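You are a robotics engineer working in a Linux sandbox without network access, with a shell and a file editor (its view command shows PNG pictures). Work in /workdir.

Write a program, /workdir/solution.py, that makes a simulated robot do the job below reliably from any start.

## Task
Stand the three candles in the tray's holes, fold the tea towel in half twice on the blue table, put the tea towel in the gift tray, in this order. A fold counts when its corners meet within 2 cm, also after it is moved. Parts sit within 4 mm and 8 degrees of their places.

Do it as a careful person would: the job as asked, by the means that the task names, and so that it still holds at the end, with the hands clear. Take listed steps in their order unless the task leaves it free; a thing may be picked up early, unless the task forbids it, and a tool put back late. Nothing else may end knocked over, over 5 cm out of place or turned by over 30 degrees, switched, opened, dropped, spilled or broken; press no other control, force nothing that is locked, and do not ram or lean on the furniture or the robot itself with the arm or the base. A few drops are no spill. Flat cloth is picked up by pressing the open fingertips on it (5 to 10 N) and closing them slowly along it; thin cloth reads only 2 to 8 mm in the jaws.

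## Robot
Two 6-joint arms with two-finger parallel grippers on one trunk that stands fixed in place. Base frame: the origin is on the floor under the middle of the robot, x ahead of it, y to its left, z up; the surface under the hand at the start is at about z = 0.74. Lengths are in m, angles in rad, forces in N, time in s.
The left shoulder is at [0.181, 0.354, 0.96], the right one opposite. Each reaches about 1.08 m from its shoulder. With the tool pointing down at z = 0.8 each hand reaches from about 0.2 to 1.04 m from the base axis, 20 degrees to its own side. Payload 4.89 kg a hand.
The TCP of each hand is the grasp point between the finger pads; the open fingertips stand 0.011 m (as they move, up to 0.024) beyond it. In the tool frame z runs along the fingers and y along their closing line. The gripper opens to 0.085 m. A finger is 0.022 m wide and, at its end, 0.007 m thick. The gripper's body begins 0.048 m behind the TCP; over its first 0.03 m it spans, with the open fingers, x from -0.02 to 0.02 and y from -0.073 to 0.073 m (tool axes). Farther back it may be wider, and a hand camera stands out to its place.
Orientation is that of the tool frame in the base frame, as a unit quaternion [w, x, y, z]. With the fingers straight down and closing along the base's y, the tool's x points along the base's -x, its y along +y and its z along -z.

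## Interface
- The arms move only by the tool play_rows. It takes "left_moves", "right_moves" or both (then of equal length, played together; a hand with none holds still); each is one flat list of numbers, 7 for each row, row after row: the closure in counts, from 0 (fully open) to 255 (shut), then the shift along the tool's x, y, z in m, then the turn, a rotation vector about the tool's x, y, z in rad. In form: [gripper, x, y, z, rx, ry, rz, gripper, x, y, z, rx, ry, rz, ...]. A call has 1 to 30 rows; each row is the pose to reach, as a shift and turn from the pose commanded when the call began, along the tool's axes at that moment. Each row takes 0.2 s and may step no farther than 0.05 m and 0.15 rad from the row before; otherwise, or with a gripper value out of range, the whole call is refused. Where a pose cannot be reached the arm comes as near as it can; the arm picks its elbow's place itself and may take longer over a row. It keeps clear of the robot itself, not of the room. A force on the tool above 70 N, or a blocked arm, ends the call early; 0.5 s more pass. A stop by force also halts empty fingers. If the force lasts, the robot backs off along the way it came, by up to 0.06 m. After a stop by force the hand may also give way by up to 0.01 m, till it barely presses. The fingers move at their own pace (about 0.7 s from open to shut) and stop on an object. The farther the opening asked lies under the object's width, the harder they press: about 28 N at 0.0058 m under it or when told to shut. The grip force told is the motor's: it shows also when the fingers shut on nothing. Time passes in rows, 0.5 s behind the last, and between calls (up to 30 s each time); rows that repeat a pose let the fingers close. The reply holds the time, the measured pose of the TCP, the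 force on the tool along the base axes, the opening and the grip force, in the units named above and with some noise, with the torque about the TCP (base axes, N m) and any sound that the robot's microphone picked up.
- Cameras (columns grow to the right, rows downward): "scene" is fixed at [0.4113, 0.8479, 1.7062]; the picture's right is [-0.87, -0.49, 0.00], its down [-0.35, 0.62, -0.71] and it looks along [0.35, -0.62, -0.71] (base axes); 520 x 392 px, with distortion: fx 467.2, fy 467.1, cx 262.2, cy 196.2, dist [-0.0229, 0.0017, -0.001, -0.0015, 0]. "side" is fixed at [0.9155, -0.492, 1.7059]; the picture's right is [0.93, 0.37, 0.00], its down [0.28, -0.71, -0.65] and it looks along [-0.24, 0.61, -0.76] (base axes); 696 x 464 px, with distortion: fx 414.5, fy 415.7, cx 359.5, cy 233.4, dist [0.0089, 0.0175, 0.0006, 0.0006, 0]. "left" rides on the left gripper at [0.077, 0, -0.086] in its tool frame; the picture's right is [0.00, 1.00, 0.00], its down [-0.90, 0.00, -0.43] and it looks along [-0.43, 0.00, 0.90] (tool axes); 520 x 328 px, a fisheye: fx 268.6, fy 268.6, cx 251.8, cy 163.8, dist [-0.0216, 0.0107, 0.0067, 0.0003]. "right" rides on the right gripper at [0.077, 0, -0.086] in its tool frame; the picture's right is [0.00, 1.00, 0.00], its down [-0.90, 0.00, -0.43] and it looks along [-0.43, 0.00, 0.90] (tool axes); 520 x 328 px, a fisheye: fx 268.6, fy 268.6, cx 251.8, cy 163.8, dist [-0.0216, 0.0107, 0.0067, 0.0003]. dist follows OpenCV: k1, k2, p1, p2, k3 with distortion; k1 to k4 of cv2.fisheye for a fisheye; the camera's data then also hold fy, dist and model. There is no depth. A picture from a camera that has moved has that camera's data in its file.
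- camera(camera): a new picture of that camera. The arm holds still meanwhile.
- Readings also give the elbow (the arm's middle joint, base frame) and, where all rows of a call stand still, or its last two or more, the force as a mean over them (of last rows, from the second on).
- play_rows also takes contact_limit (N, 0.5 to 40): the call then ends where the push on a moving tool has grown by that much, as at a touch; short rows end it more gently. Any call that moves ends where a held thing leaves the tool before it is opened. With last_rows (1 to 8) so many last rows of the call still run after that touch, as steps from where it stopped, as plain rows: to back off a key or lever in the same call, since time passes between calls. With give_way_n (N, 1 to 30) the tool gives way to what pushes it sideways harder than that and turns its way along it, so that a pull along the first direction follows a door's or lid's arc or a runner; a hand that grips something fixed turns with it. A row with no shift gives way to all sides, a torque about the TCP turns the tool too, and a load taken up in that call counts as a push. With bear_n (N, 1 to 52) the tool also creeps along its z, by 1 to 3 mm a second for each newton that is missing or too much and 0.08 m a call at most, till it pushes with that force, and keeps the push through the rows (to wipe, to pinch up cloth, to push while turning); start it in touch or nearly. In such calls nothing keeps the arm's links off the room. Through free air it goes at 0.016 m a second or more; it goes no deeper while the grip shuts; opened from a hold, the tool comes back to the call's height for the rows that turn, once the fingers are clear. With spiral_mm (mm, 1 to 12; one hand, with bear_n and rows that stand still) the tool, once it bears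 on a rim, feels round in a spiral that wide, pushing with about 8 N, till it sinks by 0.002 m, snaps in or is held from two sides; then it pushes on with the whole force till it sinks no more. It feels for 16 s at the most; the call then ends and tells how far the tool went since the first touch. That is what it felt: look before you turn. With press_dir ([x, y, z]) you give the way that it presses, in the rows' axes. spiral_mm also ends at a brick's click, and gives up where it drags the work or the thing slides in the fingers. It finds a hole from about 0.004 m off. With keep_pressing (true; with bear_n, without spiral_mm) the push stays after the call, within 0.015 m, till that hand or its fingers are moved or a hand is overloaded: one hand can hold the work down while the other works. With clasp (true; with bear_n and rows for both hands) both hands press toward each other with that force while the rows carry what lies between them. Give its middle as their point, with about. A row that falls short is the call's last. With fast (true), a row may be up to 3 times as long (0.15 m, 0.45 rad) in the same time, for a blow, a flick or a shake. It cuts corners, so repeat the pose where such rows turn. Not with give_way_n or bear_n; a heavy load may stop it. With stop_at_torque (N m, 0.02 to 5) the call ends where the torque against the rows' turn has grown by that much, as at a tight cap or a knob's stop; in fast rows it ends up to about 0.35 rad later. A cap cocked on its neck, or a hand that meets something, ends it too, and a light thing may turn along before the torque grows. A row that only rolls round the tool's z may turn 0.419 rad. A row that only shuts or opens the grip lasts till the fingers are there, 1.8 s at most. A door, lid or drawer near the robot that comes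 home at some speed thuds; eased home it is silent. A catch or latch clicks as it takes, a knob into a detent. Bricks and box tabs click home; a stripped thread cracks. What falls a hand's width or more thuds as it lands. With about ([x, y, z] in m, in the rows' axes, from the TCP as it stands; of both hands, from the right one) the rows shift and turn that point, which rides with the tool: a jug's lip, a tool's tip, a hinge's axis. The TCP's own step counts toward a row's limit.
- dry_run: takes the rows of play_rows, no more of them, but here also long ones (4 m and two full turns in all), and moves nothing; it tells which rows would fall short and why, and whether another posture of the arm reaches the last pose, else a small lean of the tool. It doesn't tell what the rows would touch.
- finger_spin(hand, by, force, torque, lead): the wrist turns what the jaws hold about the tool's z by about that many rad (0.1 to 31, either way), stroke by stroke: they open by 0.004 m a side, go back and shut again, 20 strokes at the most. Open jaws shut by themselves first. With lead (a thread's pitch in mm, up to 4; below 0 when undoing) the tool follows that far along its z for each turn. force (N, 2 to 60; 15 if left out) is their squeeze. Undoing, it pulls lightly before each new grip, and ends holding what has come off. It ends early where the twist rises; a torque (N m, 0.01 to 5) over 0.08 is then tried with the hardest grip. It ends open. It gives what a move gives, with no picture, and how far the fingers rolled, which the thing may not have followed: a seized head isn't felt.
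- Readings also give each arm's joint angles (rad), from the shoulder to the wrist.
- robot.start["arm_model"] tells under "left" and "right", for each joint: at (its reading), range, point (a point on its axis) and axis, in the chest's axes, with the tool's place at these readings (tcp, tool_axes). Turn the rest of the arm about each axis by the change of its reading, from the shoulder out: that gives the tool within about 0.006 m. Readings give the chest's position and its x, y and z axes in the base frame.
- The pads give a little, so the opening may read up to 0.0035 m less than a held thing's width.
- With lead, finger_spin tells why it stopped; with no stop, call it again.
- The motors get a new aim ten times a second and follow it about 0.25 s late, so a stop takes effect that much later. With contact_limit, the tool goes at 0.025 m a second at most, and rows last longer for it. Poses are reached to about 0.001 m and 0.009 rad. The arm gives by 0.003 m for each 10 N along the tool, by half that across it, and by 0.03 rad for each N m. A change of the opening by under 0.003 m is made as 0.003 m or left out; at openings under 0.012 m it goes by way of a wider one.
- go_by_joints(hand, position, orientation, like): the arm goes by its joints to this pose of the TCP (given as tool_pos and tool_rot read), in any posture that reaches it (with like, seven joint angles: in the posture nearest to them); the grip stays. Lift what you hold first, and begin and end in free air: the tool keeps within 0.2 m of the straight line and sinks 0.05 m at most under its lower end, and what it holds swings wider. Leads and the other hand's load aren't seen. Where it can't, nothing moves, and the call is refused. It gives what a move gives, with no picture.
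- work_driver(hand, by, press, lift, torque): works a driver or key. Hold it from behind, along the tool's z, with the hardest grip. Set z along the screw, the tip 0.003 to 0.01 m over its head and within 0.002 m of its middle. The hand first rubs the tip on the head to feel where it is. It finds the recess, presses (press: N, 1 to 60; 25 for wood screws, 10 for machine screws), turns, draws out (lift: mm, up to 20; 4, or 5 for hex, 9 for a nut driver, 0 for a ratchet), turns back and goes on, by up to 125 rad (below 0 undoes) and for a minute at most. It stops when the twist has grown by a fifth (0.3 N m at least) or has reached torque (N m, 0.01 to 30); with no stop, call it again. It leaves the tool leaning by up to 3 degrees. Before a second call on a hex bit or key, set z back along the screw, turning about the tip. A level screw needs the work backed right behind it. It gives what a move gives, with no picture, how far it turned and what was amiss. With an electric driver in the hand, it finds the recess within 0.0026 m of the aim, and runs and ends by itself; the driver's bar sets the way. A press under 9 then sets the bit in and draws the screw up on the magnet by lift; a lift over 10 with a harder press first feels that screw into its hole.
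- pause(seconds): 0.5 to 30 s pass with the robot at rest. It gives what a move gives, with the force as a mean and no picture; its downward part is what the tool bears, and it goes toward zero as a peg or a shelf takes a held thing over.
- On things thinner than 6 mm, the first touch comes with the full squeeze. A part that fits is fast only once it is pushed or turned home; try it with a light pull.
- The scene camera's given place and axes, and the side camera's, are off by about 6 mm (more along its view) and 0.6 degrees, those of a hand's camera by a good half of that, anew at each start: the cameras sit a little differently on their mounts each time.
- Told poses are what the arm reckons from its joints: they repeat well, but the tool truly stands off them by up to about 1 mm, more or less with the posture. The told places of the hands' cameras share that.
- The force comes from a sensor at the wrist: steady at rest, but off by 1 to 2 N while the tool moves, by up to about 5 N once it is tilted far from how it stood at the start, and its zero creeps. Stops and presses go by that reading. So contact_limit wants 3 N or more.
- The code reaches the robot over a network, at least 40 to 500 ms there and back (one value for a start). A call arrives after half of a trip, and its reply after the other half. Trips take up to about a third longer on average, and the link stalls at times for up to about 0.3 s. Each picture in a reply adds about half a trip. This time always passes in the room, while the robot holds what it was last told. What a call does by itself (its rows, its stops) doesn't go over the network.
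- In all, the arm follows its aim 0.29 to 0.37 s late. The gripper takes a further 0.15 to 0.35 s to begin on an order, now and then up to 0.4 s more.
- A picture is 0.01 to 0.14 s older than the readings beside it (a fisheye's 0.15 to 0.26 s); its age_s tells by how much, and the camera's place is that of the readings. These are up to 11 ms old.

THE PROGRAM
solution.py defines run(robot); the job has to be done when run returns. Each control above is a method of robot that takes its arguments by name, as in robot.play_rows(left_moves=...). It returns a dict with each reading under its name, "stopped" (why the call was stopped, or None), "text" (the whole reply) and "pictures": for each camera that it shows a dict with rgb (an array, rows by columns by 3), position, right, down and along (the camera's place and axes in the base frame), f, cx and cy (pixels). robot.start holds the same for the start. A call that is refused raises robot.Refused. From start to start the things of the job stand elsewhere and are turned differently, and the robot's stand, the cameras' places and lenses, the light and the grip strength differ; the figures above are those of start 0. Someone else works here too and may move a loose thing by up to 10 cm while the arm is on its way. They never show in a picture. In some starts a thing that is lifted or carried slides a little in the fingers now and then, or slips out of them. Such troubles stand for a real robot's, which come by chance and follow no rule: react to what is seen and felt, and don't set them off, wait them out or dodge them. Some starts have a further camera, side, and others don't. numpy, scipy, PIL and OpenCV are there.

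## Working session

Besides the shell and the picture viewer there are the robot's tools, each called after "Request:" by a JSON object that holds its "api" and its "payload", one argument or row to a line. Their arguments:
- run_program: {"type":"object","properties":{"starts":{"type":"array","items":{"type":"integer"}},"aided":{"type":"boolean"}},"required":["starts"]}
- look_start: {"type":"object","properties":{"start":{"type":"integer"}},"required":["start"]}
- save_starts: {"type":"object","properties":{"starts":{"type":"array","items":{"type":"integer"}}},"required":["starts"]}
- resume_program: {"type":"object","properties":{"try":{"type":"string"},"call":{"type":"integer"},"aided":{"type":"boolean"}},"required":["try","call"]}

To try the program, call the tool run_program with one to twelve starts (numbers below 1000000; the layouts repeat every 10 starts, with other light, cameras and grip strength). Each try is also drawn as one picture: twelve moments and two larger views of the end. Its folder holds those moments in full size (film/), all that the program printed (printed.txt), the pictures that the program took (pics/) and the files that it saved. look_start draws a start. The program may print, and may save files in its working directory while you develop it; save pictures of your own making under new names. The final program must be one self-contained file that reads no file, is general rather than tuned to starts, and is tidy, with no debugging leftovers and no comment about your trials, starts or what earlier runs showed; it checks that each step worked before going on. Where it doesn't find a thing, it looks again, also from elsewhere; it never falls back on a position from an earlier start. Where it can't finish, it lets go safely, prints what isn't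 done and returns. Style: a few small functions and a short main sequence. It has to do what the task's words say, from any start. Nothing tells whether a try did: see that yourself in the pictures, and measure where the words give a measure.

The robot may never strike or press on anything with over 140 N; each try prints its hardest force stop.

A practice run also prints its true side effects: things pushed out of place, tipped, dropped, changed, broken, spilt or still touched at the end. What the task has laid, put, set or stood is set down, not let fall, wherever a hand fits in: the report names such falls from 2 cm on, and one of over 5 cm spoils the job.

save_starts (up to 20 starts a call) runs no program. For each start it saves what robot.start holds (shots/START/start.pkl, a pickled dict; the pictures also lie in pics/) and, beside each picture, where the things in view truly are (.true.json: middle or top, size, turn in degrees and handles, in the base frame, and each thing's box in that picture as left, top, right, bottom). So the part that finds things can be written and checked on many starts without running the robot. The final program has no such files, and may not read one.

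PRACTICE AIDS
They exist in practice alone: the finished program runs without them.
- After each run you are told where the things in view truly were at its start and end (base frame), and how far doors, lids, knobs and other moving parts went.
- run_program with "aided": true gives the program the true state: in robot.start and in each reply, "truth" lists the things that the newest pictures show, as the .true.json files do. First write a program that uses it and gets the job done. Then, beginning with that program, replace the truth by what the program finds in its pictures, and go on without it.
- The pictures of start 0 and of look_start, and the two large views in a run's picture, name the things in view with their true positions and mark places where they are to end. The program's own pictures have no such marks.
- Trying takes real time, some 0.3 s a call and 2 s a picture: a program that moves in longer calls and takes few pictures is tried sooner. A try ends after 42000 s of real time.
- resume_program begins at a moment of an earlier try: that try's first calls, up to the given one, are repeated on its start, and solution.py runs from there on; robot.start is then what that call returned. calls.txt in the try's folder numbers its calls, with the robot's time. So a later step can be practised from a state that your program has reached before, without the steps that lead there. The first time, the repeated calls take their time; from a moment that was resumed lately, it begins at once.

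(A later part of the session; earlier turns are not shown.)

Request:
{"api": "run_program", "payload": {
  "starts": [180,181,182,183,184,185,186,187,188,189,191,201],
  "aided": true
}}

```text
start 180: the program ran to its end; ended at 703 s after 282 calls; force stops 0; side effects: none; picture: runs/039_start180/film.png
truly, at the start (base frame, m): amber candle middle [0.885, 0.536, 0.775], turned 33.0 degrees; amber candle middle [0.749, 0.362, 0.775], turned -16.0 degrees; amber candle middle [0.906, 0.397, 0.775], turned 48.0 degrees; tea towel middle [0.901, 0.202, 0.765], its own corners [[1.019, 0.278, 0.741], [0.942, 0.158, 0.741], [0.789, 0.153, 0.741], [0.863, 0.262, 0.792]], 23% lying open; blue table top [0.98, 0.12, 0.74], turned -90.0 degrees; gift tray top [0.825, -0.215, 0.745], turned -90.0 degrees; gift tray middle [0.865, -0.215, 0.76], turned -90.0 degrees
truly, at the end (base frame, m): amber candle middle [1.011, -0.139, 0.78], turned -21.0 degrees; amber candle middle [1.011, -0.286, 0.78], turned -65.0 degrees; amber candle middle [1.012, -0.212, 0.78], turned 0.0 degrees; tea towel middle [0.861, 0.241, 0.742], its own corners [[0.939, 0.409, 0.759], [0.937, 0.004, 0.753], [0.688, 0.006, 0.741], [0.711, 0.391, 0.752]], 74% lying open; blue table top [0.98, 0.12, 0.74], turned -90.0 degrees; gift tray top [0.826, -0.214, 0.745], turned -90.0 degrees
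Not done: the tea towel isn't folded twice and in the tray.

start 181: the program ran to its end; ended at 720 s after 264 calls; force stops 0; side effects: none; picture: runs/039_start181/film.png
truly, at the start (base frame, m): amber candle middle [0.776, -0.135, 0.775], turned -27.0 degrees; amber candle middle [0.883, -0.255, 0.775], turned -168.0 degrees; amber candle middle [0.828, -0.33, 0.775], turned 164.0 degrees; tea towel middle [0.634, -0.41, 0.765], its own corners [[0.774, -0.461, 0.741], [0.638, -0.466, 0.741], [0.543, -0.347, 0.746], [0.672, -0.269, 0.741]], 25% lying open; blue table top [0.707, -0.608, 0.74], turned -135.0 degrees; gift tray top [0.361, -0.735, 0.745], turned -135.0 degrees; gift tray middle [0.389, -0.764, 0.76], turned -135.0 degrees
truly, at the end (base frame, m): amber candle middle [0.44, -0.918, 0.78], turned -101.0 degrees; amber candle middle [0.543, -0.813, 0.78], turned 145.0 degrees; amber candle middle [0.49, -0.865, 0.78], turned 108.0 degrees; tea towel middle [0.35, -0.736, 0.75], its own corners [[0.409, -0.874, 0.748], [0.372, -0.875, 0.751], [0.373, -0.874, 0.749], [0.389, -0.783, 0.75]], 25% lying open; blue table top [0.707, -0.608, 0.74], turned -135.0 degrees; gift tray top [0.361, -0.735, 0.745], turned -135.0 degrees
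Not done: the tea towel isn't folded twice and in the tray.

start 182: the program ran to its end; ended at 715 s after 267 calls; force stops 0; side effects: none; picture: runs/039_start182/film.png
truly, at the start (base frame, m): amber candle middle [0.776, 0.404, 0.775], turned -129.0 degrees; amber candle middle [0.91, 0.201, 0.775], turned -69.0 degrees; amber candle middle [0.665, 0.258, 0.775], turned 165.0 degrees; tea towel middle [0.846, 0.016, 0.764], its own corners [[0.977, 0.08, 0.741], [0.869, -0.034, 0.741], [0.717, -0.024, 0.741], [0.857, 0.107, 0.764]], 23% lying open; blue table top [0.93, -0.03, 0.74], turned -90.0 degrees; gift tray top [0.775, -0.365, 0.745], turned -90.0 degrees; gift tray middle [0.815, -0.365, 0.76], turned -90.0 degrees
truly, at the end (base frame, m): amber candle middle [0.959, -0.364, 0.78], turned 172.0 degrees; amber candle middle [0.96, -0.292, 0.78], turned -107.0 degrees; amber candle middle [0.959, -0.439, 0.78], turned 116.0 degrees; tea towel middle [0.759, 0.283, 0.756], its own corners [[0.67, 0.37, 0.754], [0.739, 0.061, 0.76], [0.73, 0.114, 0.744], [0.716, 0.372, 0.741]], 25% lying open; blue table top [0.93, -0.03, 0.74], turned -90.0 degrees; gift tray top [0.775, -0.365, 0.745], turned -90.0 degrees
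Not done: the tea towel isn't folded twice and in the tray.

start 183: the program ran to its end; ended at 688 s after 324 calls; force stops 0; side effects: none; picture: runs/039_start183/film.png
truly, at the start (base frame, m): amber candle middle [0.85, 0.51, 0.775], turned -94.0 degrees; amber candle middle [0.977, 0.351, 0.775], turned 175.0 degrees; amber candle middle [0.702, 0.506, 0.775], turned 164.0 degrees; tea towel middle [0.73, 0.155, 0.764], its own corners [[0.851, 0.257, 0.741], [0.782, 0.121, 0.741], [0.623, 0.076, 0.741], [0.681, 0.262, 0.751]], 27% lying open; blue table top [0.93, 0.07, 0.74], turned -90.0 degrees; gift tray top [0.775, -0.265, 0.745], turned -90.0 degrees
truly, at the end (base frame, m): amber candle middle [0.961, -0.19, 0.78], turned -138.0 degrees; amber candle middle [0.962, -0.264, 0.78], turned 126.0 degrees; amber candle middle [0.962, -0.338, 0.78], turned 103.0 degrees; tea towel middle [0.888, 0.187, 0.749], its own corners [[0.901, 0.056, 0.741], [0.782, 0.368, 0.766], [0.904, 0.436, 0.741], [0.88, 0.029, 0.746]], 42% lying open; blue table top [0.93, 0.07, 0.74], turned -90.0 degrees; gift tray top [0.776, -0.265, 0.745], turned -90.0 degrees
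Not done: the tea towel isn't folded twice and in the tray.

start 184: the program ran to its end; ended at 741 s after 322 calls; force stops 0; side effects: none; picture: runs/039_start184/film.png
truly, at the start (base frame, m): amber candle middle [0.827, 0.371, 0.775], turned -161.0 degrees; amber candle middle [0.921, 0.363, 0.775], turned -11.0 degrees; amber candle middle [0.768, 0.184, 0.775], turned -103.0 degrees; tea towel middle [0.946, 0.028, 0.765], its own corners [[1.045, 0.14, 0.741], [0.991, 0.003, 0.741], [0.846, -0.046, 0.741], [0.916, 0.082, 0.798]], 22% lying open; blue table top [1.03, -0.03, 0.74], turned -90.0 degrees; gift tray top [0.875, -0.365, 0.745], turned -90.0 degrees; gift tray middle [0.915, -0.365, 0.76], turned -90.0 degrees
truly, at the end (base frame, m): amber candle middle [1.061, -0.364, 0.78], turned 146.0 degrees; amber candle middle [1.058, -0.291, 0.78], turned -61.0 degrees; amber candle middle [1.061, -0.439, 0.78], turned -144.0 degrees; tea towel middle [0.873, -0.356, 0.751], its own corners [[0.997, -0.277, 0.746], [0.975, -0.286, 0.77], [0.994, -0.276, 0.749], [0.993, -0.278, 0.748]], 25% lying open; blue table top [1.03, -0.03, 0.74], turned -90.0 degrees; gift tray top [0.876, -0.365, 0.745], turned -90.0 degrees
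Not done: the tea towel isn't folded twice and in the tray.

start 185: the program ran to its end; ended at 691 s after 290 calls; force stops 0; side effects: none; picture: runs/039_start185/film.png
truly, at the start (base frame, m): amber candle middle [0.794, 0.244, 0.775], turned 112.0 degrees; amber candle middle [0.681, 0.401, 0.775], turned 148.0 degrees; amber candle middle [0.9, 0.286, 0.775], turned -167.0 degrees; tea towel middle [0.816, 0.042, 0.763], its own corners [[0.943, 0.12, 0.741], [0.861, -0.001, 0.741], [0.704, -0.03, 0.741], [0.783, 0.123, 0.758]], 23% lying open; blue table top [0.93, -0.03, 0.74], turned -90.0 degrees; gift tray top [0.775, -0.365, 0.745], turned -90.0 degrees
truly, at the end (base frame, m): amber candle middle [0.959, -0.438, 0.78], turned 68.0 degrees; amber candle middle [0.959, -0.365, 0.78], turned 88.0 degrees; amber candle middle [0.961, -0.29, 0.78], turned 148.0 degrees; tea towel middle [0.773, -0.356, 0.753], its own corners [[0.894, -0.279, 0.747], [0.896, -0.283, 0.75], [0.888, -0.281, 0.757], [0.894, -0.281, 0.746]], 24% lying open; blue table top [0.93, -0.03, 0.74], turned -90.0 degrees; gift tray top [0.775, -0.365, 0.745], turned -90.0 degrees
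Not done: the tea towel isn't folded twice and in the tray.

start 186: the program ran to its end; ended at 857 s after 380 calls; force stops 0; side effects: none; picture: runs/039_start186/film.png
truly, at the start (base frame, m): amber candle middle [0.86, 0.249, 0.775], turned -47.0 degrees; amber candle middle [0.982, 0.296, 0.775], turned 72.0 degrees; amber candle middle [0.778, 0.225, 0.775], turned -70.0 degrees; tea towel middle [0.774, -0.097, 0.763], its own corners [[0.892, -0.006, 0.741], [0.829, -0.137, 0.741], [0.655, -0.161, 0.741], [0.755, -0.02, 0.774]], 24% lying open; blue table top [0.93, -0.13, 0.74], turned -90.0 degrees; gift tray top [0.775, -0.465, 0.745], turned -90.0 degrees; gift tray middle [0.815, -0.465, 0.76], turned -90.0 degrees
truly, at the end (base frame, m): amber candle middle [0.959, -0.467, 0.78], turned -103.0 degrees; amber candle middle [0.959, -0.393, 0.78], turned 21.0 degrees; amber candle middle [0.961, -0.54, 0.78], turned -120.0 degrees; tea towel middle [0.774, -0.478, 0.751], its own corners [[0.897, -0.548, 0.746], [0.897, -0.529, 0.751], [0.904, -0.551, 0.752], [0.9, -0.553, 0.748]], 26% lying open; blue table top [0.93, -0.13, 0.74], turned -90.0 degrees; gift tray top [0.775, -0.466, 0.745], turned -90.0 degrees
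Not done: the tea towel isn't folded twice and in the tray.

start 187: the program ran to its end; ended at 821 s after 360 calls; force stops 0; side effects: none; picture: runs/039_start187/film.png
truly, at the start (base frame, m): amber candle middle [0.839, 0.218, 0.775], turned 136.0 degrees; amber candle middle [0.713, 0.261, 0.775], turned 138.0 degrees; amber candle middle [0.827, 0.315, 0.775], turned -84.0 degrees; tea towel middle [0.836, 0.011, 0.764], its own corners [[0.957, 0.085, 0.741], [0.861, -0.041, 0.741], [0.731, -0.012, 0.741], [0.823, 0.061, 0.79]], 23% lying open; blue table top [0.98, -0.08, 0.74], turned -90.0 degrees; gift tray top [0.825, -0.415, 0.745], turned -90.0 degrees
truly, at the end (base frame, m): amber candle middle [1.006, -0.415, 0.78], turned 97.0 degrees; amber candle middle [1.008, -0.489, 0.78], turned 87.0 degrees; amber candle middle [1.009, -0.341, 0.78], turned -133.0 degrees; tea towel middle [0.822, -0.43, 0.751], its own corners [[0.944, -0.502, 0.757], [0.947, -0.497, 0.746], [0.95, -0.498, 0.753], [0.948, -0.499, 0.759]], 25% lying open; blue table top [0.98, -0.08, 0.74], turned -90.0 degrees; gift tray top [0.823, -0.414, 0.745], turned -90.0 degrees
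Not done: the tea towel isn't folded twice and in the tray.

start 188: the program ran to its end; ended at 702 s after 289 calls; force stops 0; side effects: none; picture: runs/039_start188/film.png
truly, at the start (base frame, m): amber candle middle [0.829, 0.578, 0.775], turned 94.0 degrees; amber candle middle [0.913, 0.55, 0.775], turned 41.0 degrees; amber candle middle [0.778, 0.49, 0.775], turned 105.0 degrees; tea towel middle [0.855, 0.067, 0.762], its own corners [[0.979, 0.164, 0.741], [0.894, 0.039, 0.741], [0.728, 0.017, 0.741], [0.807, 0.142, 0.768]], 23% lying open; blue table top [0.98, 0.07, 0.74], turned -90.0 degrees; gift tray top [0.825, -0.265, 0.745], turned -90.0 degrees
truly, at the end (base frame, m): amber candle middle [1.01, -0.266, 0.78], turned 34.0 degrees; amber candle middle [1.009, -0.193, 0.78], turned -13.0 degrees; amber candle middle [1.006, -0.341, 0.78], turned 46.0 degrees; tea towel middle [0.944, 0.192, 0.752], its own corners [[0.946, 0.402, 0.752], [0.921, -0.019, 0.752], [1.033, 0.021, 0.741], [0.958, 0.391, 0.744]], 25% lying open; blue table top [0.98, 0.07, 0.74], turned -90.0 degrees; gift tray top [0.824, -0.265, 0.745], turned -90.0 degrees
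Not done: the tea towel isn't folded twice and in the tray.

start 189: the program ran to its end; ended at 804 s after 344 calls; force stops 0; side effects: none; picture: runs/039_start189/film.png
truly, at the start (base frame, m): amber candle middle [0.64, 0.277, 0.775], turned 176.0 degrees; amber candle middle [1.047, 0.446, 0.775], turned -91.0 degrees; amber candle middle [0.898, 0.38, 0.775], turned 147.0 degrees; tea towel middle [0.75, 0.089, 0.763], its own corners [[0.891, 0.159, 0.741], [0.775, 0.043, 0.741], [0.642, 0.102, 0.741], [0.65, 0.223, 0.741]], 27% lying open; blue table top [0.93, 0.07, 0.74], turned -90.0 degrees; gift tray top [0.775, -0.265, 0.745], turned -90.0 degrees
truly, at the end (base frame, m): amber candle middle [0.962, -0.339, 0.78], turned 131.0 degrees; amber candle middle [0.962, -0.191, 0.78], turned -136.0 degrees; amber candle middle [0.962, -0.265, 0.78], turned 101.0 degrees; tea towel middle [0.775, -0.254, 0.75], its own corners [[0.901, -0.179, 0.747], [0.904, -0.182, 0.748], [0.895, -0.178, 0.753], [0.898, -0.183, 0.746]], 26% lying open; blue table top [0.93, 0.07, 0.74], turned -90.0 degrees; gift tray top [0.776, -0.264, 0.745], turned -90.0 degrees
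Not done: the tea towel isn't folded twice and in the tray.

start 191: the program ran to its end; ended at 696 s after 273 calls; force stops 0; side effects: none; picture: runs/039_start191/film.png
truly, at the start (base frame, m): amber candle middle [0.776, -0.135, 0.775], turned -27.0 degrees; amber candle middle [0.883, -0.255, 0.775], turned -168.0 degrees; amber candle middle [0.828, -0.33, 0.775], turned 164.0 degrees; tea towel middle [0.634, -0.41, 0.765], its own corners [[0.774, -0.461, 0.741], [0.638, -0.466, 0.741], [0.543, -0.347, 0.746], [0.672, -0.269, 0.741]], 25% lying open; blue table top [0.707, -0.608, 0.74], turned -135.0 degrees; gift tray top [0.361, -0.735, 0.745], turned -135.0 degrees; gift tray middle [0.389, -0.764, 0.76], turned -135.0 degrees
truly, at the end (base frame, m): amber candle middle [0.439, -0.918, 0.78], turned -102.0 degrees; amber candle middle [0.492, -0.866, 0.78], turned 135.0 degrees; amber candle middle [0.544, -0.815, 0.78], turned -83.0 degrees; tea towel middle [0.601, -0.444, 0.757], its own corners [[0.557, -0.273, 0.752], [0.476, -0.609, 0.741], [0.566, -0.492, 0.741], [0.688, -0.274, 0.741]], 34% lying open; blue table top [0.707, -0.608, 0.74], turned -135.0 degrees; gift tray top [0.361, -0.736, 0.745], turned -135.0 degrees
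Not done: the tea towel isn't folded twice and in the tray.

start 201: the program ran to its end; ended at 703 s after 278 calls; force stops 0; side effects: none; picture: runs/039_start201/film.png
truly, at the start (base frame, m): amber candle middle [0.776, -0.135, 0.775], turned -27.0 degrees; amber candle middle [0.883, -0.255, 0.775], turned -168.0 degrees; amber candle middle [0.828, -0.33, 0.775], turned 164.0 degrees; tea towel middle [0.634, -0.41, 0.765], its own corners [[0.774, -0.461, 0.741], [0.638, -0.466, 0.741], [0.543, -0.347, 0.746], [0.672, -0.269, 0.741]], 25% lying open; blue table top [0.707, -0.608, 0.74], turned -135.0 degrees; gift tray top [0.361, -0.735, 0.745], turned -135.0 degrees; gift tray middle [0.389, -0.764, 0.76], turned -135.0 degrees
truly, at the end (base frame, m): amber candle middle [0.437, -0.917, 0.78], turned -99.0 degrees; amber candle middle [0.542, -0.812, 0.78], turned 142.0 degrees; amber candle middle [0.489, -0.864, 0.78], turned 109.0 degrees; tea towel middle [0.845, -0.16, 0.749], its own corners [[0.636, -0.272, 0.741], [0.983, -0.021, 0.749], [1.022, 0.01, 0.74], [0.792, -0.216, 0.746]], 42% lying open; blue table top [0.707, -0.608, 0.74], turned -135.0 degrees; gift tray top [0.36, -0.735, 0.745], turned -135.0 degrees
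Not done: the tea towel isn't folded twice and in the tray.
```

```bash
cd /workdir; for s in 180 181 182 183 184 185; do echo "=== $s"; grep -E '!FOLD|== (over|tail|strip|packet|slid|held|tray|corner)|STRIP|PACKET|AMISS|LAY OUT|SHORT|chosen|CANDLES|share|REFUSED' runs/039_start$s/log.txt | sed -E 's/\[[0-9]+s clk/[/' | cut -c1-230; done
```

```text
=== 180
#70 [ 129.8] CANDLES True
#73 [ 133.0] share 0.23 corners [] straight []
#73 [ 133.0] chosen l0:0.47/9
#83 [ 163.2] share 0.41 corners [] straight []
#83 [ 163.2] chosen l0:0.44/47 r2:0.51/32
#95 [ 198.5] share 0.53 corners [0.9, 0.83] straight []
#95 [ 198.5] chosen l3:0.90/5
#105 [ 232.6] share 0.38 corners [] straight []
#105 [ 232.6] chosen l3:0.44/39 r1:0.55/19
#117 [ 264.7] share 0.57 corners [0.98] straight []
#117 [ 264.7] chosen El3:0.48/31 R2:0.98/3
#132 [ 312.8] share 0.77 corners [0.95, 0.95, 0.88, 0.85] straight [-3, -3]
#132 [ 312.8] !FOLD anchor left
#135 [ 317.5] == over [([1, -2], 0.7), ([-2, -4], 0.78)] span 0.495: [[247, 6, 0], [-243, 4, 9], [-244, 227, 1], [179, 264, 6]] open 0.75 top 0.776 pairs [224, 267, 425, 491, 496, 539]
#149 [ 345.6] == tail [([1, -1], 0.89), ([2, -2], 0.98)] span 0.491: [[239, 62, 68], [-235, 62, 67], [-245, 0, 0], [241, 1, 0]] open 0.56 top 0.809 pairs [91, 93, 474, 484, 486, 493]
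#152 [ 347.8] == tail [([4, 0], 0.89), ([0, 0], 1.08)] span 0.490: [[243, 23, 56], [-231, 21, 56], [-245, -1, 0], [241, 2, 0]] open 0.52 top 0.797 pairs [60, 62, 474, 476, 486, 492]
#158 [ 362.1] == strip: [[246, 5, 1], [-237, 4, 9], [-245, 0, 0], [243, 0, 0]] open 0.52 top 0.757 pairs [6, 13, 480, 483, 488, 491]
#158 [ 362.1] STRIP depths [178, 181, 182, 176, 178, 176] length 0.494
#166 [ 382.6] == over [([1, -3], 0.82), ([3, -4], 1.05)] span 0.184: [[89, 480, 1], [78, 5, 9], [82, -4, 0], [94, 476, 0]] open 0.51 top 0.758 pairs [6, 13, 472, 475, 480, 484]
#182 [ 414.3] == tail [([-26, 11], 0.98), ([-30, -17], 1.04)] span 0.183: [[88, 1, 7], [93, 88, 72], [94, 85, 76], [82, 7, 19]] open 0.29 top 0.817 pairs [5, 14, 98, 98, 109, 109]
#185 [ 416.3] == tail [([1, -4], 1.03), ([2, -3], 1.17)] span 0.183: [[87, 0, 7], [78, 41, 60], [81, 36, 63], [81, 5, 19]] open 0.27 top 0.804 pairs [6, 14, 54, 54, 67, 67]
#190 [ 426.1] == packet: [[88, 1, 7], [79, 17, 15], [83, 10, 13], [84, 4, 15]] open 0.27 top 0.76 pairs [6, 8, 9, 11, 14, 19]
#190 [ 426.1] PACKET box 263 x 186 fill 0.965 middle [  2. 127.]
#196 [ 439.2] == slid: [[86, -25, -10], [79, -10, 15], [82, -19, 11], [82, -25, 11]] open 0.26 top 0.76 pairs [6, 10, 16, 21, 22, 30]
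#205 [ 464.2] == held: [[82, -82, 47], [71, -66, 19], [76, -65, 29], [74, -65, 31]] open 0.24 top 0.788 pairs [3, 11, 12, 25, 25, 34]
#209 [ 472.2] == tray: [[84, -58, 15], [77, -58, 5], [80, -55, 6], [79, -53, 7]] open 0.25 top 0.786 pairs [2, 4, 6, 10, 11, 12]
#209 [ 472.2] PACKET box 253 x 182 fill 0.948 middle [  11. -183.]
#211 [ 474.2] == corner APART 51: [[84, -58, 15], [77, -58, 5], [80, -55, 6], [79, -53, 7]] open 0.25 top 0.786 pairs [2, 4, 6, 10, 11, 12]
#211 [ 474.2] AMISS 
#211 [ 474.2] LAY OUT ['left']
#220 [ 502.1] share 0.21 corners [0.83, 0.77] straight []
#220 [ 502.1] chosen l1:0.40/153
#230 [ 539.1] share 0.29 corners [] straight []
#230 [ 539.1] chosen l3:0.48/126 r2:0.60/5
#242 [ 575.7] share 0.56 corners [0.74, 0.72] straight []
#242 [ 575.7] chosen El0:0.41/98 R1:0.74/5
#257 [ 620.8] share 0.55 corners [0.98, 0.78, 0.71] straight []
#257 [ 620.8] chosen El0:0.39/48 R2:0.98/1
#272 [ 663.4] share 0.71 corners [0.77, 0.75] straight []
#272 [ 663.4] chosen El0:0.20/39 R1:0.77/2
=== 181
#49 [ 99.7] CANDLES True
#52 [ 104.8] share 0.24 corners [0.72] straight []
#52 [ 104.8] chosen l3:0.72/2
#62 [ 139.1] share 0.48 corners [] straight []
#62 [ 139.1] chosen l3:0.45/5 r1:0.51/46
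#74 [ 178.0] share 0.56 corners [0.99, 0.94] straight []
#74 [ 178.0] chosen r2:0.99/1
#84 [ 211.5] share 0.41 corners [0.99] straight []
#84 [ 211.5] chosen l0:0.99/16 r2:0.53/4
#96 [ 252.7] share 0.57 corners [0.94, 0.82] straight []
#96 [ 252.7] chosen El0:0.60/6 R1:0.94/2
#108 [ 290.9] share 0.42 corners [0.76] straight []
#108 [ 290.9] chosen r2:0.60/4
#118 [ 330.3] share 0.46 corners [0.83] straight []
#118 [ 330.3] chosen l0:0.60/4 r2:0.83/13
#130 [ 367.4] share 0.53 corners [0.74, 0.71] straight []
#130 [ 367.4] chosen r3:0.74/9
#140 [ 401.0] share 0.69 corners [0.88] straight []
#140 [ 401.0] chosen l1:0.43/15 r3:0.88/2
#155 [ 447.5] share 0.57 corners [0.88, 0.72] straight []
#155 [ 447.5] chosen El1:0.44/28 R0:0.88/3
#167 [ 484.2] share 0.81 corners [0.93, 0.73] straight [68, 68]
#167 [ 484.2] !FOLD anchor right
#175 [ 503.3] == over [([4, 2], 0.74), ([6, -6], 0.54)] span 0.484: [[-224, 212, 6], [209, 239, 13], [245, -3, 8], [-235, 4, 0]] open 0.8 top 0.761 pairs [208, 245, 434, 479, 502, 516]
#189 [ 532.7] == tail [([3, -10], 1.0), ([7, -18], 0.75)] span 0.484: [[-235, 2, 1], [244, 1, 11], [249, 71, 68], [-234, 78, 73]] open 0.56 top 0.814 pairs [91, 104, 479, 484, 488, 494]
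#192 [ 535.5] == tail [([0, 4], 0.9), ([9, -4], 0.67)] span 0.485: [[-237, 3, 1], [244, -2, 11], [242, 18, 56], [-242, 24, 59]] open 0.51 top 0.8 pairs [49, 62, 482, 483, 484, 489]
#195 [ 537.8] == tail [([0, -1], 0.96), ([8, -2], 0.71)] span 0.487: [[-238, 4, 1], [244, -1, 11], [242, 23, 56], [-242, 22, 59]] open 0.51 top 0.8 pairs [51, 61, 482, 483, 484, 489]
#201 [ 550.9] == strip: [[-239, 0, 1], [246, -5, 6], [242, -6, 6], [-240, -1, 2]] open 0.51 top 0.757 pairs [2, 4, 481, 482, 485, 486]
#201 [ 550.9] STRIP depths [176, 176, 175, 178, 175, 173] length 0.494
#211 [ 585.9] == over [([3, 0], 0.95), ([1, 0], 0.81)] span 0.177: [[-77, 491, 0], [-87, 1, 6], [-88, 5, 6], [-77, 493, 1]] open 0.51 top 0.754 pairs [2, 4, 486, 488, 490, 492]
#225 [ 618.1] == tail [([-73, -8], 0.8), ([-63, 6], 0.7)] span 0.179: [[-66, -12, 3], [-96, 124, 77], [-96, 125, 74], [-88, 2, 6]] open 0.32 top 0.818 pairs [3, 27, 141, 141, 157, 157]
#228 [ 621.4] == tail [([10, 2], 0.92), ([2, -3], 0.87)] span 0.178: [[-64, -16, 2], [-82, 35, 63], [-82, 38, 60], [-86, -1, 6]] open 0.27 top 0.805 pairs [4, 27, 67, 68, 81, 81]
#231 [ 623.9] == tail [([-1, 0], 0.93), ([-1, -1], 0.78)] span 0.178: [[-66, -15, 3], [-85, 39, 63], [-86, 41, 61], [-88, 0, 6]] open 0.27 top 0.804 pairs [3, 27, 69, 69, 83, 83]
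#236 [ 635.5] == packet: [[-66, -16, 3], [-90, 16, 6], [-89, 20, 8], [-88, -1, 9]] open 0.27 top 0.764 pairs [4, 17, 21, 27, 40, 42]
#236 [ 635.5] PACKET box 256 x 185 fill 0.979 middle [  3. 121.]
#242 [ 648.7] == slid: [[-68, -33, -12], [-93, -4, 7], [-91, -1, 8], [-90, -23, 0]] open 0.27 top 0.761 pairs [3, 20, 23, 27, 43, 44]
#251 [ 682.8] == held: [[-68, -91, 50], [-89, -78, 17], [-90, -79, 15], [-18, -129, 19]] open 0.24 top 0.792 pairs [2, 41, 43, 70, 87, 88]
#255 [ 690.7] == tray: [[-65, -52, 7], [-92, -77, 10], [-91, -77, 8], [-15, -130, 9]] open 0.25 top 0.777 pairs [2, 36, 37, 92, 93, 94]
#255 [ 690.7] PACKET box 266 x 186 fill 0.905 middle [  -6. -184.]
#257 [ 693.2] == corner APART 40: [[-65, -52, 7], [-92, -77, 10], [-91, -77, 8], [-15, -130, 9]] open 0.25 top 0.777 pairs [2, 36, 37, 92, 93, 94]
#257 [ 693.2] AMISS 
#257 [ 693.2] LAY OUT ['left']
=== 182
#73 [ 153.2] CANDLES True
#76 [ 156.9] share 0.24 corners [] straight []
#76 [ 156.9] chosen l3:0.55/59
#86 [ 189.7] share 0.40 corners [] straight []
#86 [ 189.7] chosen l3:0.54/57 r1:0.48/4
#98 [ 224.3] share 0.51 corners [0.94, 0.93] straight []
#98 [ 224.3] chosen l0:0.94/4
#111 [ 272.6] share 0.39 corners [] straight []
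#111 [ 272.6] chosen l0:0.47/3 r1:0.51/3
#123 [ 309.7] share 0.39 corners [0.97, 0.77] straight []
#123 [ 309.7] chosen l2:0.97/3
#133 [ 343.4] share 0.39 corners [0.74] straight []
#133 [ 343.4] chosen l2:0.56/15 r0:0.74/143
#145 [ 382.8] share 0.65 corners [0.75] straight []
#145 [ 382.8] chosen EL1:0.75/2 r0:0.52/47
#157 [ 422.4] share 0.79 corners [0.84, 0.84, 0.71] straight [11, 11]
#157 [ 422.4] !FOLD anchor left
#160 [ 427.5] == over [([0, -5], 0.68), ([7, -8], 0.73)] span 0.487: [[-279, 193, 17], [202, 252, 4], [239, 7, 5], [-248, 6, 9]] open 0.77 top 0.766 pairs [189, 248, 485, 488, 513, 551]
#174 [ 460.6] == tail [([8, 4], 0.97), ([-1, 0], 0.9)] span 0.487: [[-249, 0, 2], [239, 1, 12], [224, 65, 50], [-205, 65, 58]] open 0.52 top 0.809 pairs [76, 96, 429, 451, 480, 488]
#177 [ 463.5] == tail [([7, 1], 0.85), ([0, -1], 1.07)] span 0.487: [[-249, 1, 2], [239, 0, 12], [225, 34, 41], [-203, 29, 49]] open 0.5 top 0.796 pairs [47, 72, 428, 444, 477, 488]
#183 [ 478.4] == strip: [[-249, 1, 5], [239, 1, 12], [235, 12, 21], [-225, 5, 22]] open 0.51 top 0.763 pairs [15, 30, 460, 464, 484, 488]
#183 [ 478.4] STRIP depths [178, 180, 179, 181, 178, 178] length 0.492
#191 [ 500.3] == over [([8, 0], 0.85), ([4, 0], 1.01)] span 0.177: [[85, -9, 4], [105, 478, 12], [93, 473, 20], [83, 14, 21]] open 0.51 top 0.762 pairs [15, 29, 459, 464, 482, 487]
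#205 [ 532.5] == tail [([-29, -12], 0.75), ([-39, 9], 0.93)] span 0.181: [[76, 90, 77], [77, -1, 1], [88, 2, 0], [75, 107, 46]] open 0.28 top 0.818 pairs [12, 35, 115, 117, 117, 119]
#208 [ 535.4] == tail [([1, -4], 1.04), ([5, 0], 1.05)] span 0.181: [[80, 36, 64], [75, -2, 1], [87, 1, 0], [78, 65, 43]] open 0.26 top 0.805 pairs [12, 36, 73, 74, 77, 79]
#211 [ 537.8] == tail [([0, -3], 0.99), ([0, -1], 1.04)] span 0.180: [[81, 37, 62], [76, -2, 1], [87, 2, 0], [80, 67, 41]] open 0.26 top 0.805 pairs [12, 37, 72, 73, 77, 80]
#216 [ 549.4] == packet: [[89, 13, 11], [77, -2, 1], [88, 1, 0], [83, 39, 24]] open 0.26 top 0.765 pairs [12, 16, 22, 29, 45, 47]
#216 [ 549.4] PACKET box 260 x 187 fill 0.969 middle [ -3. 127.]
#222 [ 563.8] == slid: [[87, -14, 8], [75, -25, -9], [86, -15, -15], [83, 11, 24]] open 0.26 top 0.765 pairs [16, 23, 24, 30, 47, 49]
#231 [ 591.7] == held: [[86, -79, 31], [73, -100, 50], [77, -114, 43], [77, -74, 5]] open 0.23 top 0.791 pairs [16, 28, 31, 38, 52, 55]
#235 [ 600.3] == tray: [[87, -69, 13], [72, -55, 19], [81, -69, 26], [87, -71, 5]] open 0.25 top 0.781 pairs [8, 14, 18, 21, 22, 26]
#235 [ 600.3] PACKET box 262 x 184 fill 0.902 middle [   4. -181.]
#237 [ 603.2] == corner APART 24: [[87, -69, 13], [72, -55, 19], [81, -69, 26], [87, -71, 5]] open 0.25 top 0.781 pairs [8, 14, 18, 21, 22, 26]
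#237 [ 603.2] AMISS 
#237 [ 603.2] LAY OUT ['left']
#246 [ 632.0] share 0.25 corners [0.72] straight []
#246 [ 632.0] chosen l2:-0.12/132
#259 [ 678.0] share 0.23 corners [0.77] straight []
#259 [ 678.0] chosen l3:0.77/37
=== 183
#72 [ 132.1] SHORT 0.119 stopped in row 7 (right hand): the held thing left the tool; the commanded pose is now the measured one r:[ 0.912 -0.154  0.86   0.301  0.045  0.003] w=0.0304 F=[-0.5 -0.4  0.7]
#85 [ 150.2] SHORT 0.120 stopped in row 5 (right hand): the held thing left the tool; the commanded pose is now the measured one r:[ 0.912 -0.153  0.861  0.302  0.05   0.007] w=0.0304 F=[-0.1 -0.3  0.7]
#130 [ 229.2] SHORT 0.017 stopped in row 8 (right hand): the held thing left the tool; the commanded pose is now the measured one r:[ 0.949 -0.177  0.862  0.266  0.148  0.002] w=0.0304 F=[-0.5 -0.5  0.8]
#149 [ 254.3] CANDLES True
#152 [ 257.3] share 0.25 corners [] straight []
#152 [ 257.3] chosen l0:0.57/10
#162 [ 287.4] share 0.37 corners [] straight []
#162 [ 287.4] chosen l0:0.58/27 r2:0.31/28
#174 [ 322.6] share 0.56 corners [0.83, 0.79, 0.77] straight []
#174 [ 322.6] chosen EL3:0.83/6 r2:0.51/33
#186 [ 354.1] share 0.75 corners [0.87, 0.85] straight []
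#186 [ 354.1] chosen EL0:0.85/2 r1:0.53/30
#201 [ 391.6] share 0.73 corners [0.88, 0.86] straight []
#201 [ 391.6] chosen EL3:0.86/1 r2:0.26/69
#213 [ 428.5] share 0.76 corners [0.96, 0.86, 0.83] straight []
#213 [ 428.5] chosen EL0:0.83/7 R1:0.96/3
#225 [ 459.9] share 0.86 corners [0.99, 0.98, 0.96, 0.73] straight [-2, -2, -179, -179]
#225 [ 459.9] !FOLD anchor left
#228 [ 463.6] == over [([2, 0], 0.9), ([1, 4], 0.82)] span 0.491: [[256, 259, 4], [-225, 283, 4], [-247, 2, 1], [244, 2, 0]] open 0.85 top 0.758 pairs [257, 282, 481, 491, 547, 564]
#242 [ 490.2] == tail [([13, 2], 0.87), ([-14, 36], 1.02)] span 0.496: [[247, 0, 0], [-243, 0, 0], [-234, 23, 79], [252, 59, 69]] open 0.52 top 0.82 pairs [83, 91, 487, 487, 490, 504]
#245 [ 492.0] == tail [([-1, -3], 1.04), ([-1, 1], 1.03)] span 0.496: [[248, 2, 0], [-242, -2, 0], [-242, 14, 64], [244, 24, 57]] open 0.51 top 0.805 pairs [61, 66, 486, 489, 490, 494]
#251 [ 500.7] == strip: [[247, 0, 0], [-243, -2, 0], [-244, -6, 3], [245, 0, 2]] open 0.51 top 0.75 pairs [3, 5, 488, 489, 490, 491]
#251 [ 500.7] STRIP depths [175, 178, 180, 180, 179, 179] length 0.492
#260 [ 521.4] == over [([-2, -3], 0.87), ([16, -2], 0.86)] span 0.183: [[61, 497, 0], [80, 2, 0], [84, 1, 2], [56, 491, 2]] open 0.51 top 0.753 pairs [5, 8, 489, 491, 495, 496]
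#274 [ 549.6] == tail [([-20, 14], 0.82), ([-18, -21], 1.08)] span 0.184: [[76, -17, 1], [96, 81, 73], [98, 81, 76], [89, -2, 0]] open 0.29 top 0.817 pairs [4, 20, 111, 113, 123, 125]
#277 [ 552.2] == tail [([0, -4], 0.77), ([4, -4], 1.16)] span 0.185: [[76, -18, 1], [79, 40, 59], [81, 38, 62], [89, -2, 0]] open 0.27 top 0.804 pairs [4, 20, 73, 74, 81, 82]
#282 [ 562.1] == packet: [[75, -17, 1], [81, 9, 4], [83, 12, 6], [89, -2, 0]] open 0.28 top 0.763 pairs [4, 14, 16, 21, 27, 30]
#282 [ 562.1] PACKET box 271 x 185 fill 0.960 middle [ -0. 118.]
#288 [ 574.6] == slid: [[82, -21, 1], [86, 5, 4], [88, 7, 5], [94, -5, 0]] open 0.27 top 0.763 pairs [3, 13, 14, 21, 27, 30]
#295 [ 590.5] AMISS put_in_tray:1694
#295 [ 590.5] LAY OUT ['left']
#304 [ 618.0] share 0.23 corners [0.89] straight []
#304 [ 618.0] chosen l2:0.89/9
#314 [ 653.3] share 0.39 corners [0.78, 0.78] straight []
#314 [ 653.3] chosen l1:0.78/119 r0:0.78/157
=== 184
#61 [ 121.1] CANDLES True
#64 [ 124.6] share 0.23 corners [] straight []
#64 [ 124.6] chosen l0:0.55/5
#74 [ 160.0] share 0.34 corners [] straight []
#74 [ 160.0] chosen l0:0.52/50 r2:0.49/108
#86 [ 196.5] share 0.72 corners [0.95, 0.83] straight [2, 2]
#86 [ 196.5] !FOLD anchor left
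#89 [ 201.4] == over [([-1, -1], 0.83), ([2, 1], 0.73)] span 0.493: [[241, 223, 6], [-143, 245, 0], [-247, 2, 0], [242, 4, 0]] open 0.71 top 0.777 pairs [219, 264, 385, 454, 489, 536]
#103 [ 231.4] == tail [([-2, -7], 0.93), ([5, -2], 1.02)] span 0.492: [[244, 2, 0], [-243, -1, 3], [-243, 62, 70], [233, 68, 70]] open 0.56 top 0.811 pairs [92, 97, 476, 486, 487, 496]
#106 [ 233.7] == tail [([2, -2], 0.99), ([0, 0], 1.07)] span 0.492: [[244, 4, 0], [-243, -1, 3], [-235, 20, 57], [241, 23, 57]] open 0.51 top 0.798 pairs [59, 60, 476, 482, 487, 488]
#112 [ 243.2] == strip: [[244, 1, 0], [-243, -1, 2], [-243, 1, 3], [242, 2, 3]] open 0.51 top 0.755 pairs [2, 4, 484, 485, 486, 487]
#112 [ 243.2] STRIP depths [180, 180, 183, 178, 177, 176] length 0.498
#120 [ 263.9] == over [([7, 1], 0.86), ([14, -10], 0.97)] span 0.186: [[206, 298, 0], [80, -2, 1], [79, 0, 2], [196, 296, 2]] open 0.44 top 0.796 pairs [2, 10, 318, 320, 324, 326]
#135 [ 295.6] == tail [([-26, -10], 1.05), ([-31, 10], 0.88)] span 0.177: [[83, -3, 4], [63, 86, 80], [64, 87, 78], [74, 2, 0]] open 0.28 top 0.821 pairs [2, 11, 116, 117, 118, 118]
#138 [ 297.9] == tail [([0, -2], 1.05), ([1, 2], 0.83)] span 0.177: [[81, -2, 4], [72, 36, 65], [73, 37, 64], [71, 2, 0]] open 0.26 top 0.806 pairs [2, 11, 72, 73, 73, 73]
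#143 [ 308.1] == packet: [[83, -3, 4], [79, 9, 5], [79, 15, 6], [74, 2, 0]] open 0.26 top 0.776 pairs [6, 10, 11, 12, 15, 18]
#143 [ 308.1] PACKET box 267 x 185 fill 0.952 middle [ -8. 127.]
#149 [ 321.7] == slid: [[90, -24, -5], [86, -14, 4], [86, -8, 6], [80, -18, -8]] open 0.25 top 0.775 pairs [6, 12, 14, 14, 18, 20]
#158 [ 347.6] == held: [[85, -76, 33], [82, -76, 23], [84, -77, 19], [74, -85, 36]] open 0.24 top 0.801 pairs [5, 10, 14, 15, 18, 21]
#162 [ 354.7] == tray: [[88, -66, 8], [85, -72, 7], [84, -73, 5], [79, -71, 15]] open 0.26 top 0.776 pairs [2, 7, 9, 10, 11, 12]
#162 [ 354.7] PACKET box 260 x 184 fill 0.943 middle [   4. -192.]
#164 [ 357.2] == corner APART 50: [[88, -66, 8], [85, -72, 7], [84, -73, 5], [79, -71, 15]] open 0.26 top 0.776 pairs [2, 7, 9, 10, 11, 12]
#164 [ 357.2] AMISS 
#164 [ 357.2] LAY OUT ['left']
#173 [ 383.2] share 0.25 corners [0.91] straight []
#173 [ 383.2] chosen r3:0.50/12
#183 [ 417.1] share 0.37 corners [] straight []
#183 [ 417.1] chosen l1:0.42/95 r3:0.49/46
#195 [ 453.4] share 0.62 corners [0.89] straight []
#195 [ 453.4] chosen El1:0.35/46 R0:0.89/2
#207 [ 490.6] share 0.68 corners [0.95] straight [-7]
#207 [ 490.6] !FOLD anchor left
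#215 [ 506.0] == over [([-2, 4], 0.8), ([10, -11], 0.19)] span 0.000: [[-257, 175, 6], [170, 150, 9], [245, 8, 0], [-216, -14, 20]] open 0.72 top 0.77 pairs [161, 194, 420, 428, 462, 529]
#215 [ 506.0] AMISS take_edge:1541 < fold_lengthwise:1635
#218 [ 511.0] share 0.69 corners [0.91, 0.89, 0.85, 0.72] straight [5, 5, -178]
#218 [ 511.0] chosen EL2:0.85/1 R3:0.89/67
#230 [ 542.4] share 0.77 corners [0.94, 0.75] straight [16, 16]
#230 [ 542.4] !FOLD anchor left
#238 [ 557.4] == over [([-1, -3], 0.77), ([6, 8], 0.75)] span 0.489: [[-250, -2, 9], [232, 4, 14], [263, 293, 2], [-177, 135, 21]] open 0.75 top 0.766 pairs [156, 291, 430, 468, 482, 592]
#252 [ 589.8] == tail [([2, -3], 0.94), ([17, 9], 0.75)] span 0.475: [[-266, 51, 76], [201, 71, 48], [224, 0, 0], [-248, 15, 20]] open 0.55 top 0.817 pairs [69, 88, 453, 468, 472, 498]
#255 [ 592.0] == tail [([6, -13], 1.03), ([10, 0], 0.73)] span 0.478: [[-254, 16, 61], [212, 49, 40], [225, 2, 0], [-248, 16, 20]] open 0.51 top 0.802 pairs [41, 63, 461, 468, 474, 484]
#258 [ 593.9] == tail [([3, -4], 1.04), ([12, 1], 0.73)] span 0.479: [[-255, 16, 62], [210, 40, 40], [227, 1, 0], [-248, 15, 20]] open 0.51 top 0.803 pairs [43, 58, 459, 467, 476, 486]
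#264 [ 603.1] == strip: [[-251, -4, 17], [222, 20, 14], [238, -2, 0], [-247, 5, 11]] open 0.5 top 0.758 pairs [12, 31, 469, 474, 485, 490]
#264 [ 603.1] STRIP depths [178, 178, 179, 178, 179, 179] length 0.497
#272 [ 624.3] == over [([34, 23], 0.84), ([18, -30], 0.8)] span 0.185: [[86, -1, 9], [132, 304, 14], [164, 316, 0], [80, -1, 5]] open 0.38 top 0.793 pairs [7, 37, 308, 309, 326, 328]
#286 [ 654.4] == tail [([-15, -3], 0.91), ([-19, -5], 0.99)] span 0.186: [[87, 75, 81], [87, 5, 0], [88, 0, 1], [82, 75, 79]] open 0.27 top 0.826 pairs [5, 5, 106, 107, 108, 110]
#289 [ 656.7] == tail [([0, -6], 1.06), ([0, -3], 1.1)] span 0.186: [[85, 37, 67], [86, 6, 0], [87, 0, 1], [80, 37, 65]] open 0.25 top 0.809 pairs [5, 5, 72, 74, 74, 75]
#294 [ 666.7] == packet: [[88, 7, 10], [87, 5, 0], [88, 0, 2], [85, 9, 8]] open 0.25 top 0.779 pairs [4, 5, 9, 10, 11, 11]
#294 [ 666.7] PACKET box 271 x 182 fill 0.954 middle [ -3. 130.]
#300 [ 680.2] == slid: [[89, -18, 10], [86, -14, -12], [89, -24, -4], [86, -15, 8]] open 0.26 top 0.779 pairs [5, 13, 15, 15, 20, 23]
#309 [ 706.4] == held: [[83, -69, 33], [66, -130, 23], [81, -76, 40], [79, -74, 32]] open 0.23 top 0.79 pairs [6, 8, 10, 58, 59, 64]
#313 [ 714.7] == tray: [[87, -56, 5], [78, -78, 29], [88, -59, 8], [86, -60, 7]] open 0.25 top 0.79 pairs [2, 4, 5, 30, 30, 34]
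#313 [ 714.7] PACKET box 250 x 182 fill 0.939 middle [   7. -184.]
#315 [ 717.0] == corner APART 51: [[87, -56, 5], [78, -78, 29], [88, -59, 8], [86, -60, 7]] open 0.25 top 0.79 pairs [2, 4, 5, 30, 30, 34]
#315 [ 717.0] AMISS 
#315 [ 717.0] LAY OUT ['left']
=== 185
#60 [ 124.2] CANDLES True
#63 [ 128.4] share 0.23 corners [] straight []
#63 [ 128.4] chosen l0:0.54/3
#73 [ 162.0] share 0.44 corners [0.72] straight []
#73 [ 162.0] chosen l0:0.43/28 r2:0.72/88
#85 [ 203.5] share 0.59 corners [0.91] straight [27]
#85 [ 203.5] !FOLD anchor left
#93 [ 220.4] == over [([14, -4], 0.64), ([13, 0], 0.88)] span 0.467: [[155, 335, 0], [-186, 1, 1], [-245, -2, 0], [218, 4, 0]] open 0.61 top 0.768 pairs [59, 337, 404, 463, 478, 523]
#107 [ 248.9] == tail [([0, 1], 0.84), ([2, 9], 0.85)] span 0.493: [[245, 0, 5], [-243, 2, 2], [-246, 53, 67], [233, 59, 70]] open 0.56 top 0.813 pairs [83, 88, 479, 484, 488, 498]
#110 [ 251.5] == tail [([2, 0], 0.7), ([0, 1], 0.87)] span 0.493: [[245, 1, 5], [-243, 1, 2], [-240, 21, 56], [240, 22, 58]] open 0.51 top 0.8 pairs [57, 58, 480, 486, 488, 489]
#116 [ 261.1] == strip: [[245, -1, 3], [-243, 2, 0], [-246, 0, 2], [239, -1, 5]] open 0.51 top 0.754 pairs [4, 6, 482, 485, 488, 491]
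#116 [ 261.1] STRIP depths [179, 179, 180, 176, 177, 176] length 0.496
#124 [ 282.2] == over [([0, 0], 0.9), ([4, -5], 0.95)] span 0.181: [[87, 492, 3], [82, 2, 0], [84, -2, 2], [86, 486, 5]] open 0.51 top 0.754 pairs [5, 6, 483, 487, 489, 493]
#139 [ 314.4] == tail [([-18, 5], 0.83), ([-23, -12], 1.03)] span 0.184: [[68, -19, 3], [87, 79, 72], [89, 79, 75], [86, -3, 0]] open 0.29 top 0.817 pairs [4, 24, 109, 111, 121, 123]
#142 [ 316.8] == tail [([0, -5], 0.81), ([5, -3], 1.11)] span 0.184: [[69, -19, 3], [76, 40, 59], [78, 39, 62], [85, -3, 0]] open 0.28 top 0.805 pairs [4, 23, 74, 75, 82, 83]
#145 [ 318.9] == tail [([-1, -4], 0.79), ([0, -3], 1.11)] span 0.184: [[70, -19, 3], [79, 40, 58], [81, 39, 61], [86, -3, 0]] open 0.28 top 0.805 pairs [4, 23, 73, 74, 81, 83]
#150 [ 329.8] == packet: [[69, -19, 3], [85, 16, 5], [85, 16, 6], [86, -3, 1]] open 0.28 top 0.76 pairs [1, 19, 20, 23, 39, 39]
#150 [ 329.8] PACKET box 278 x 186 fill 0.955 middle [  2. 121.]
#150 [ 329.8] AMISS see_packet:1649 < fold_across:1663
#153 [ 332.6] share 0.28 corners [] straight []
#153 [ 332.6] chosen l0:0.51/158
#163 [ 371.3] share 0.24 corners [0.79, 0.71] straight []
#163 [ 371.3] chosen l2:0.79/3
#176 [ 415.0] share 0.36 corners [] straight []
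#176 [ 415.0] chosen l2:0.60/17 r0:0.60/6
#188 [ 451.3] share 0.49 corners [0.94, 0.91] straight []
#188 [ 451.3] chosen EL1:0.91/5 r0:0.45/51
#200 [ 490.0] share 0.73 corners [0.94, 0.93] straight [18]
#200 [ 490.0] !FOLD anchor left
#208 [ 504.9] == over [([14, 2], 0.82), ([-2, 4], 0.83)] span 0.482: [[-219, 150, 1], [208, 282, 2], [231, 0, 8], [-245, 0, 3]] open 0.72 top 0.772 pairs [152, 283, 446, 474, 476, 533]
#222 [ 533.6] == tail [([4, 11], 0.99), ([-1, 4], 0.87)] span 0.491: [[-247, 0, 6], [238, -1, 0], [238, 53, 61], [-243, 56, 69]] open 0.54 top 0.81 pairs [81, 84, 481, 485, 490, 491]
#225 [ 536.1] == tail [([3, -1], 1.01), ([0, -1], 0.81)] span 0.491: [[-246, 1, 6], [239, 0, 0], [240, 28, 49], [-241, 22, 56]] open 0.5 top 0.797 pairs [54, 56, 481, 484, 485, 489]
#231 [ 545.5] == strip: [[-248, 0, 5], [238, -2, 0], [244, 5, 2], [-244, 2, 6]] open 0.5 top 0.756 pairs [5, 10, 482, 486, 487, 491]
#231 [ 545.5] STRIP depths [178, 177, 178, 180, 177, 177] length 0.498
#239 [ 566.5] == over [([5, -1], 0.81), ([2, -2], 0.95)] span 0.180: [[83, -6, 4], [102, 476, 0], [92, 481, 3], [81, -2, 5]] open 0.51 top 0.756 pairs [5, 12, 478, 482, 483, 487]
#254 [ 598.7] == tail [([-25, -10], 0.94), ([-22, 2], 1.07)] span 0.184: [[70, 83, 80], [81, 1, 14], [85, 1, 0], [69, 84, 77]] open 0.27 top 0.821 pairs [3, 15, 105, 106, 114, 115]
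#257 [ 602.1] == tail [([0, -3], 1.05), ([2, -4], 1.17)] span 0.184: [[80, 34, 64], [82, 1, 14], [86, 1, 0], [79, 36, 63]] open 0.25 top 0.805 pairs [2, 15, 60, 60, 72, 72]
#262 [ 613.3] == packet: [[85, 6, 8], [82, -1, 5], [86, 1, 0], [83, 10, 10]] open 0.25 top 0.789 pairs [5, 7, 8, 9, 12, 14]
#262 [ 613.3] PACKET box 260 x 184 fill 0.966 middle [  1. 126.]
#268 [ 627.1] == slid: [[87, -16, 7], [84, -23, 3], [87, -16, -11], [85, -12, 10]] open 0.25 top 0.789 pairs [5, 9, 13, 16, 18, 21]
#277 [ 654.0] == held: [[81, -70, 29], [77, -72, 32], [83, -96, 41], [79, -68, 25]] open 0.22 top 0.788 pairs [5, 5, 8, 26, 29, 32]
#281 [ 662.6] == tray: [[86, -62, 6], [82, -60, 9], [84, -68, 16], [84, -62, 5]] open 0.24 top 0.788 pairs [2, 5, 5, 11, 12, 13]
#281 [ 662.6] PACKET box 244 x 192 fill 0.894 middle [   8. -182.]
#283 [ 665.0] == corner APART 11: [[86, -62, 6], [82, -60, 9], [84, -68, 16], [84, -62, 5]] open 0.24 top 0.788 pairs [2, 5, 5, 11, 12, 13]
#283 [ 665.0] AMISS 
#283 [ 665.0] LAY OUT ['left']
```

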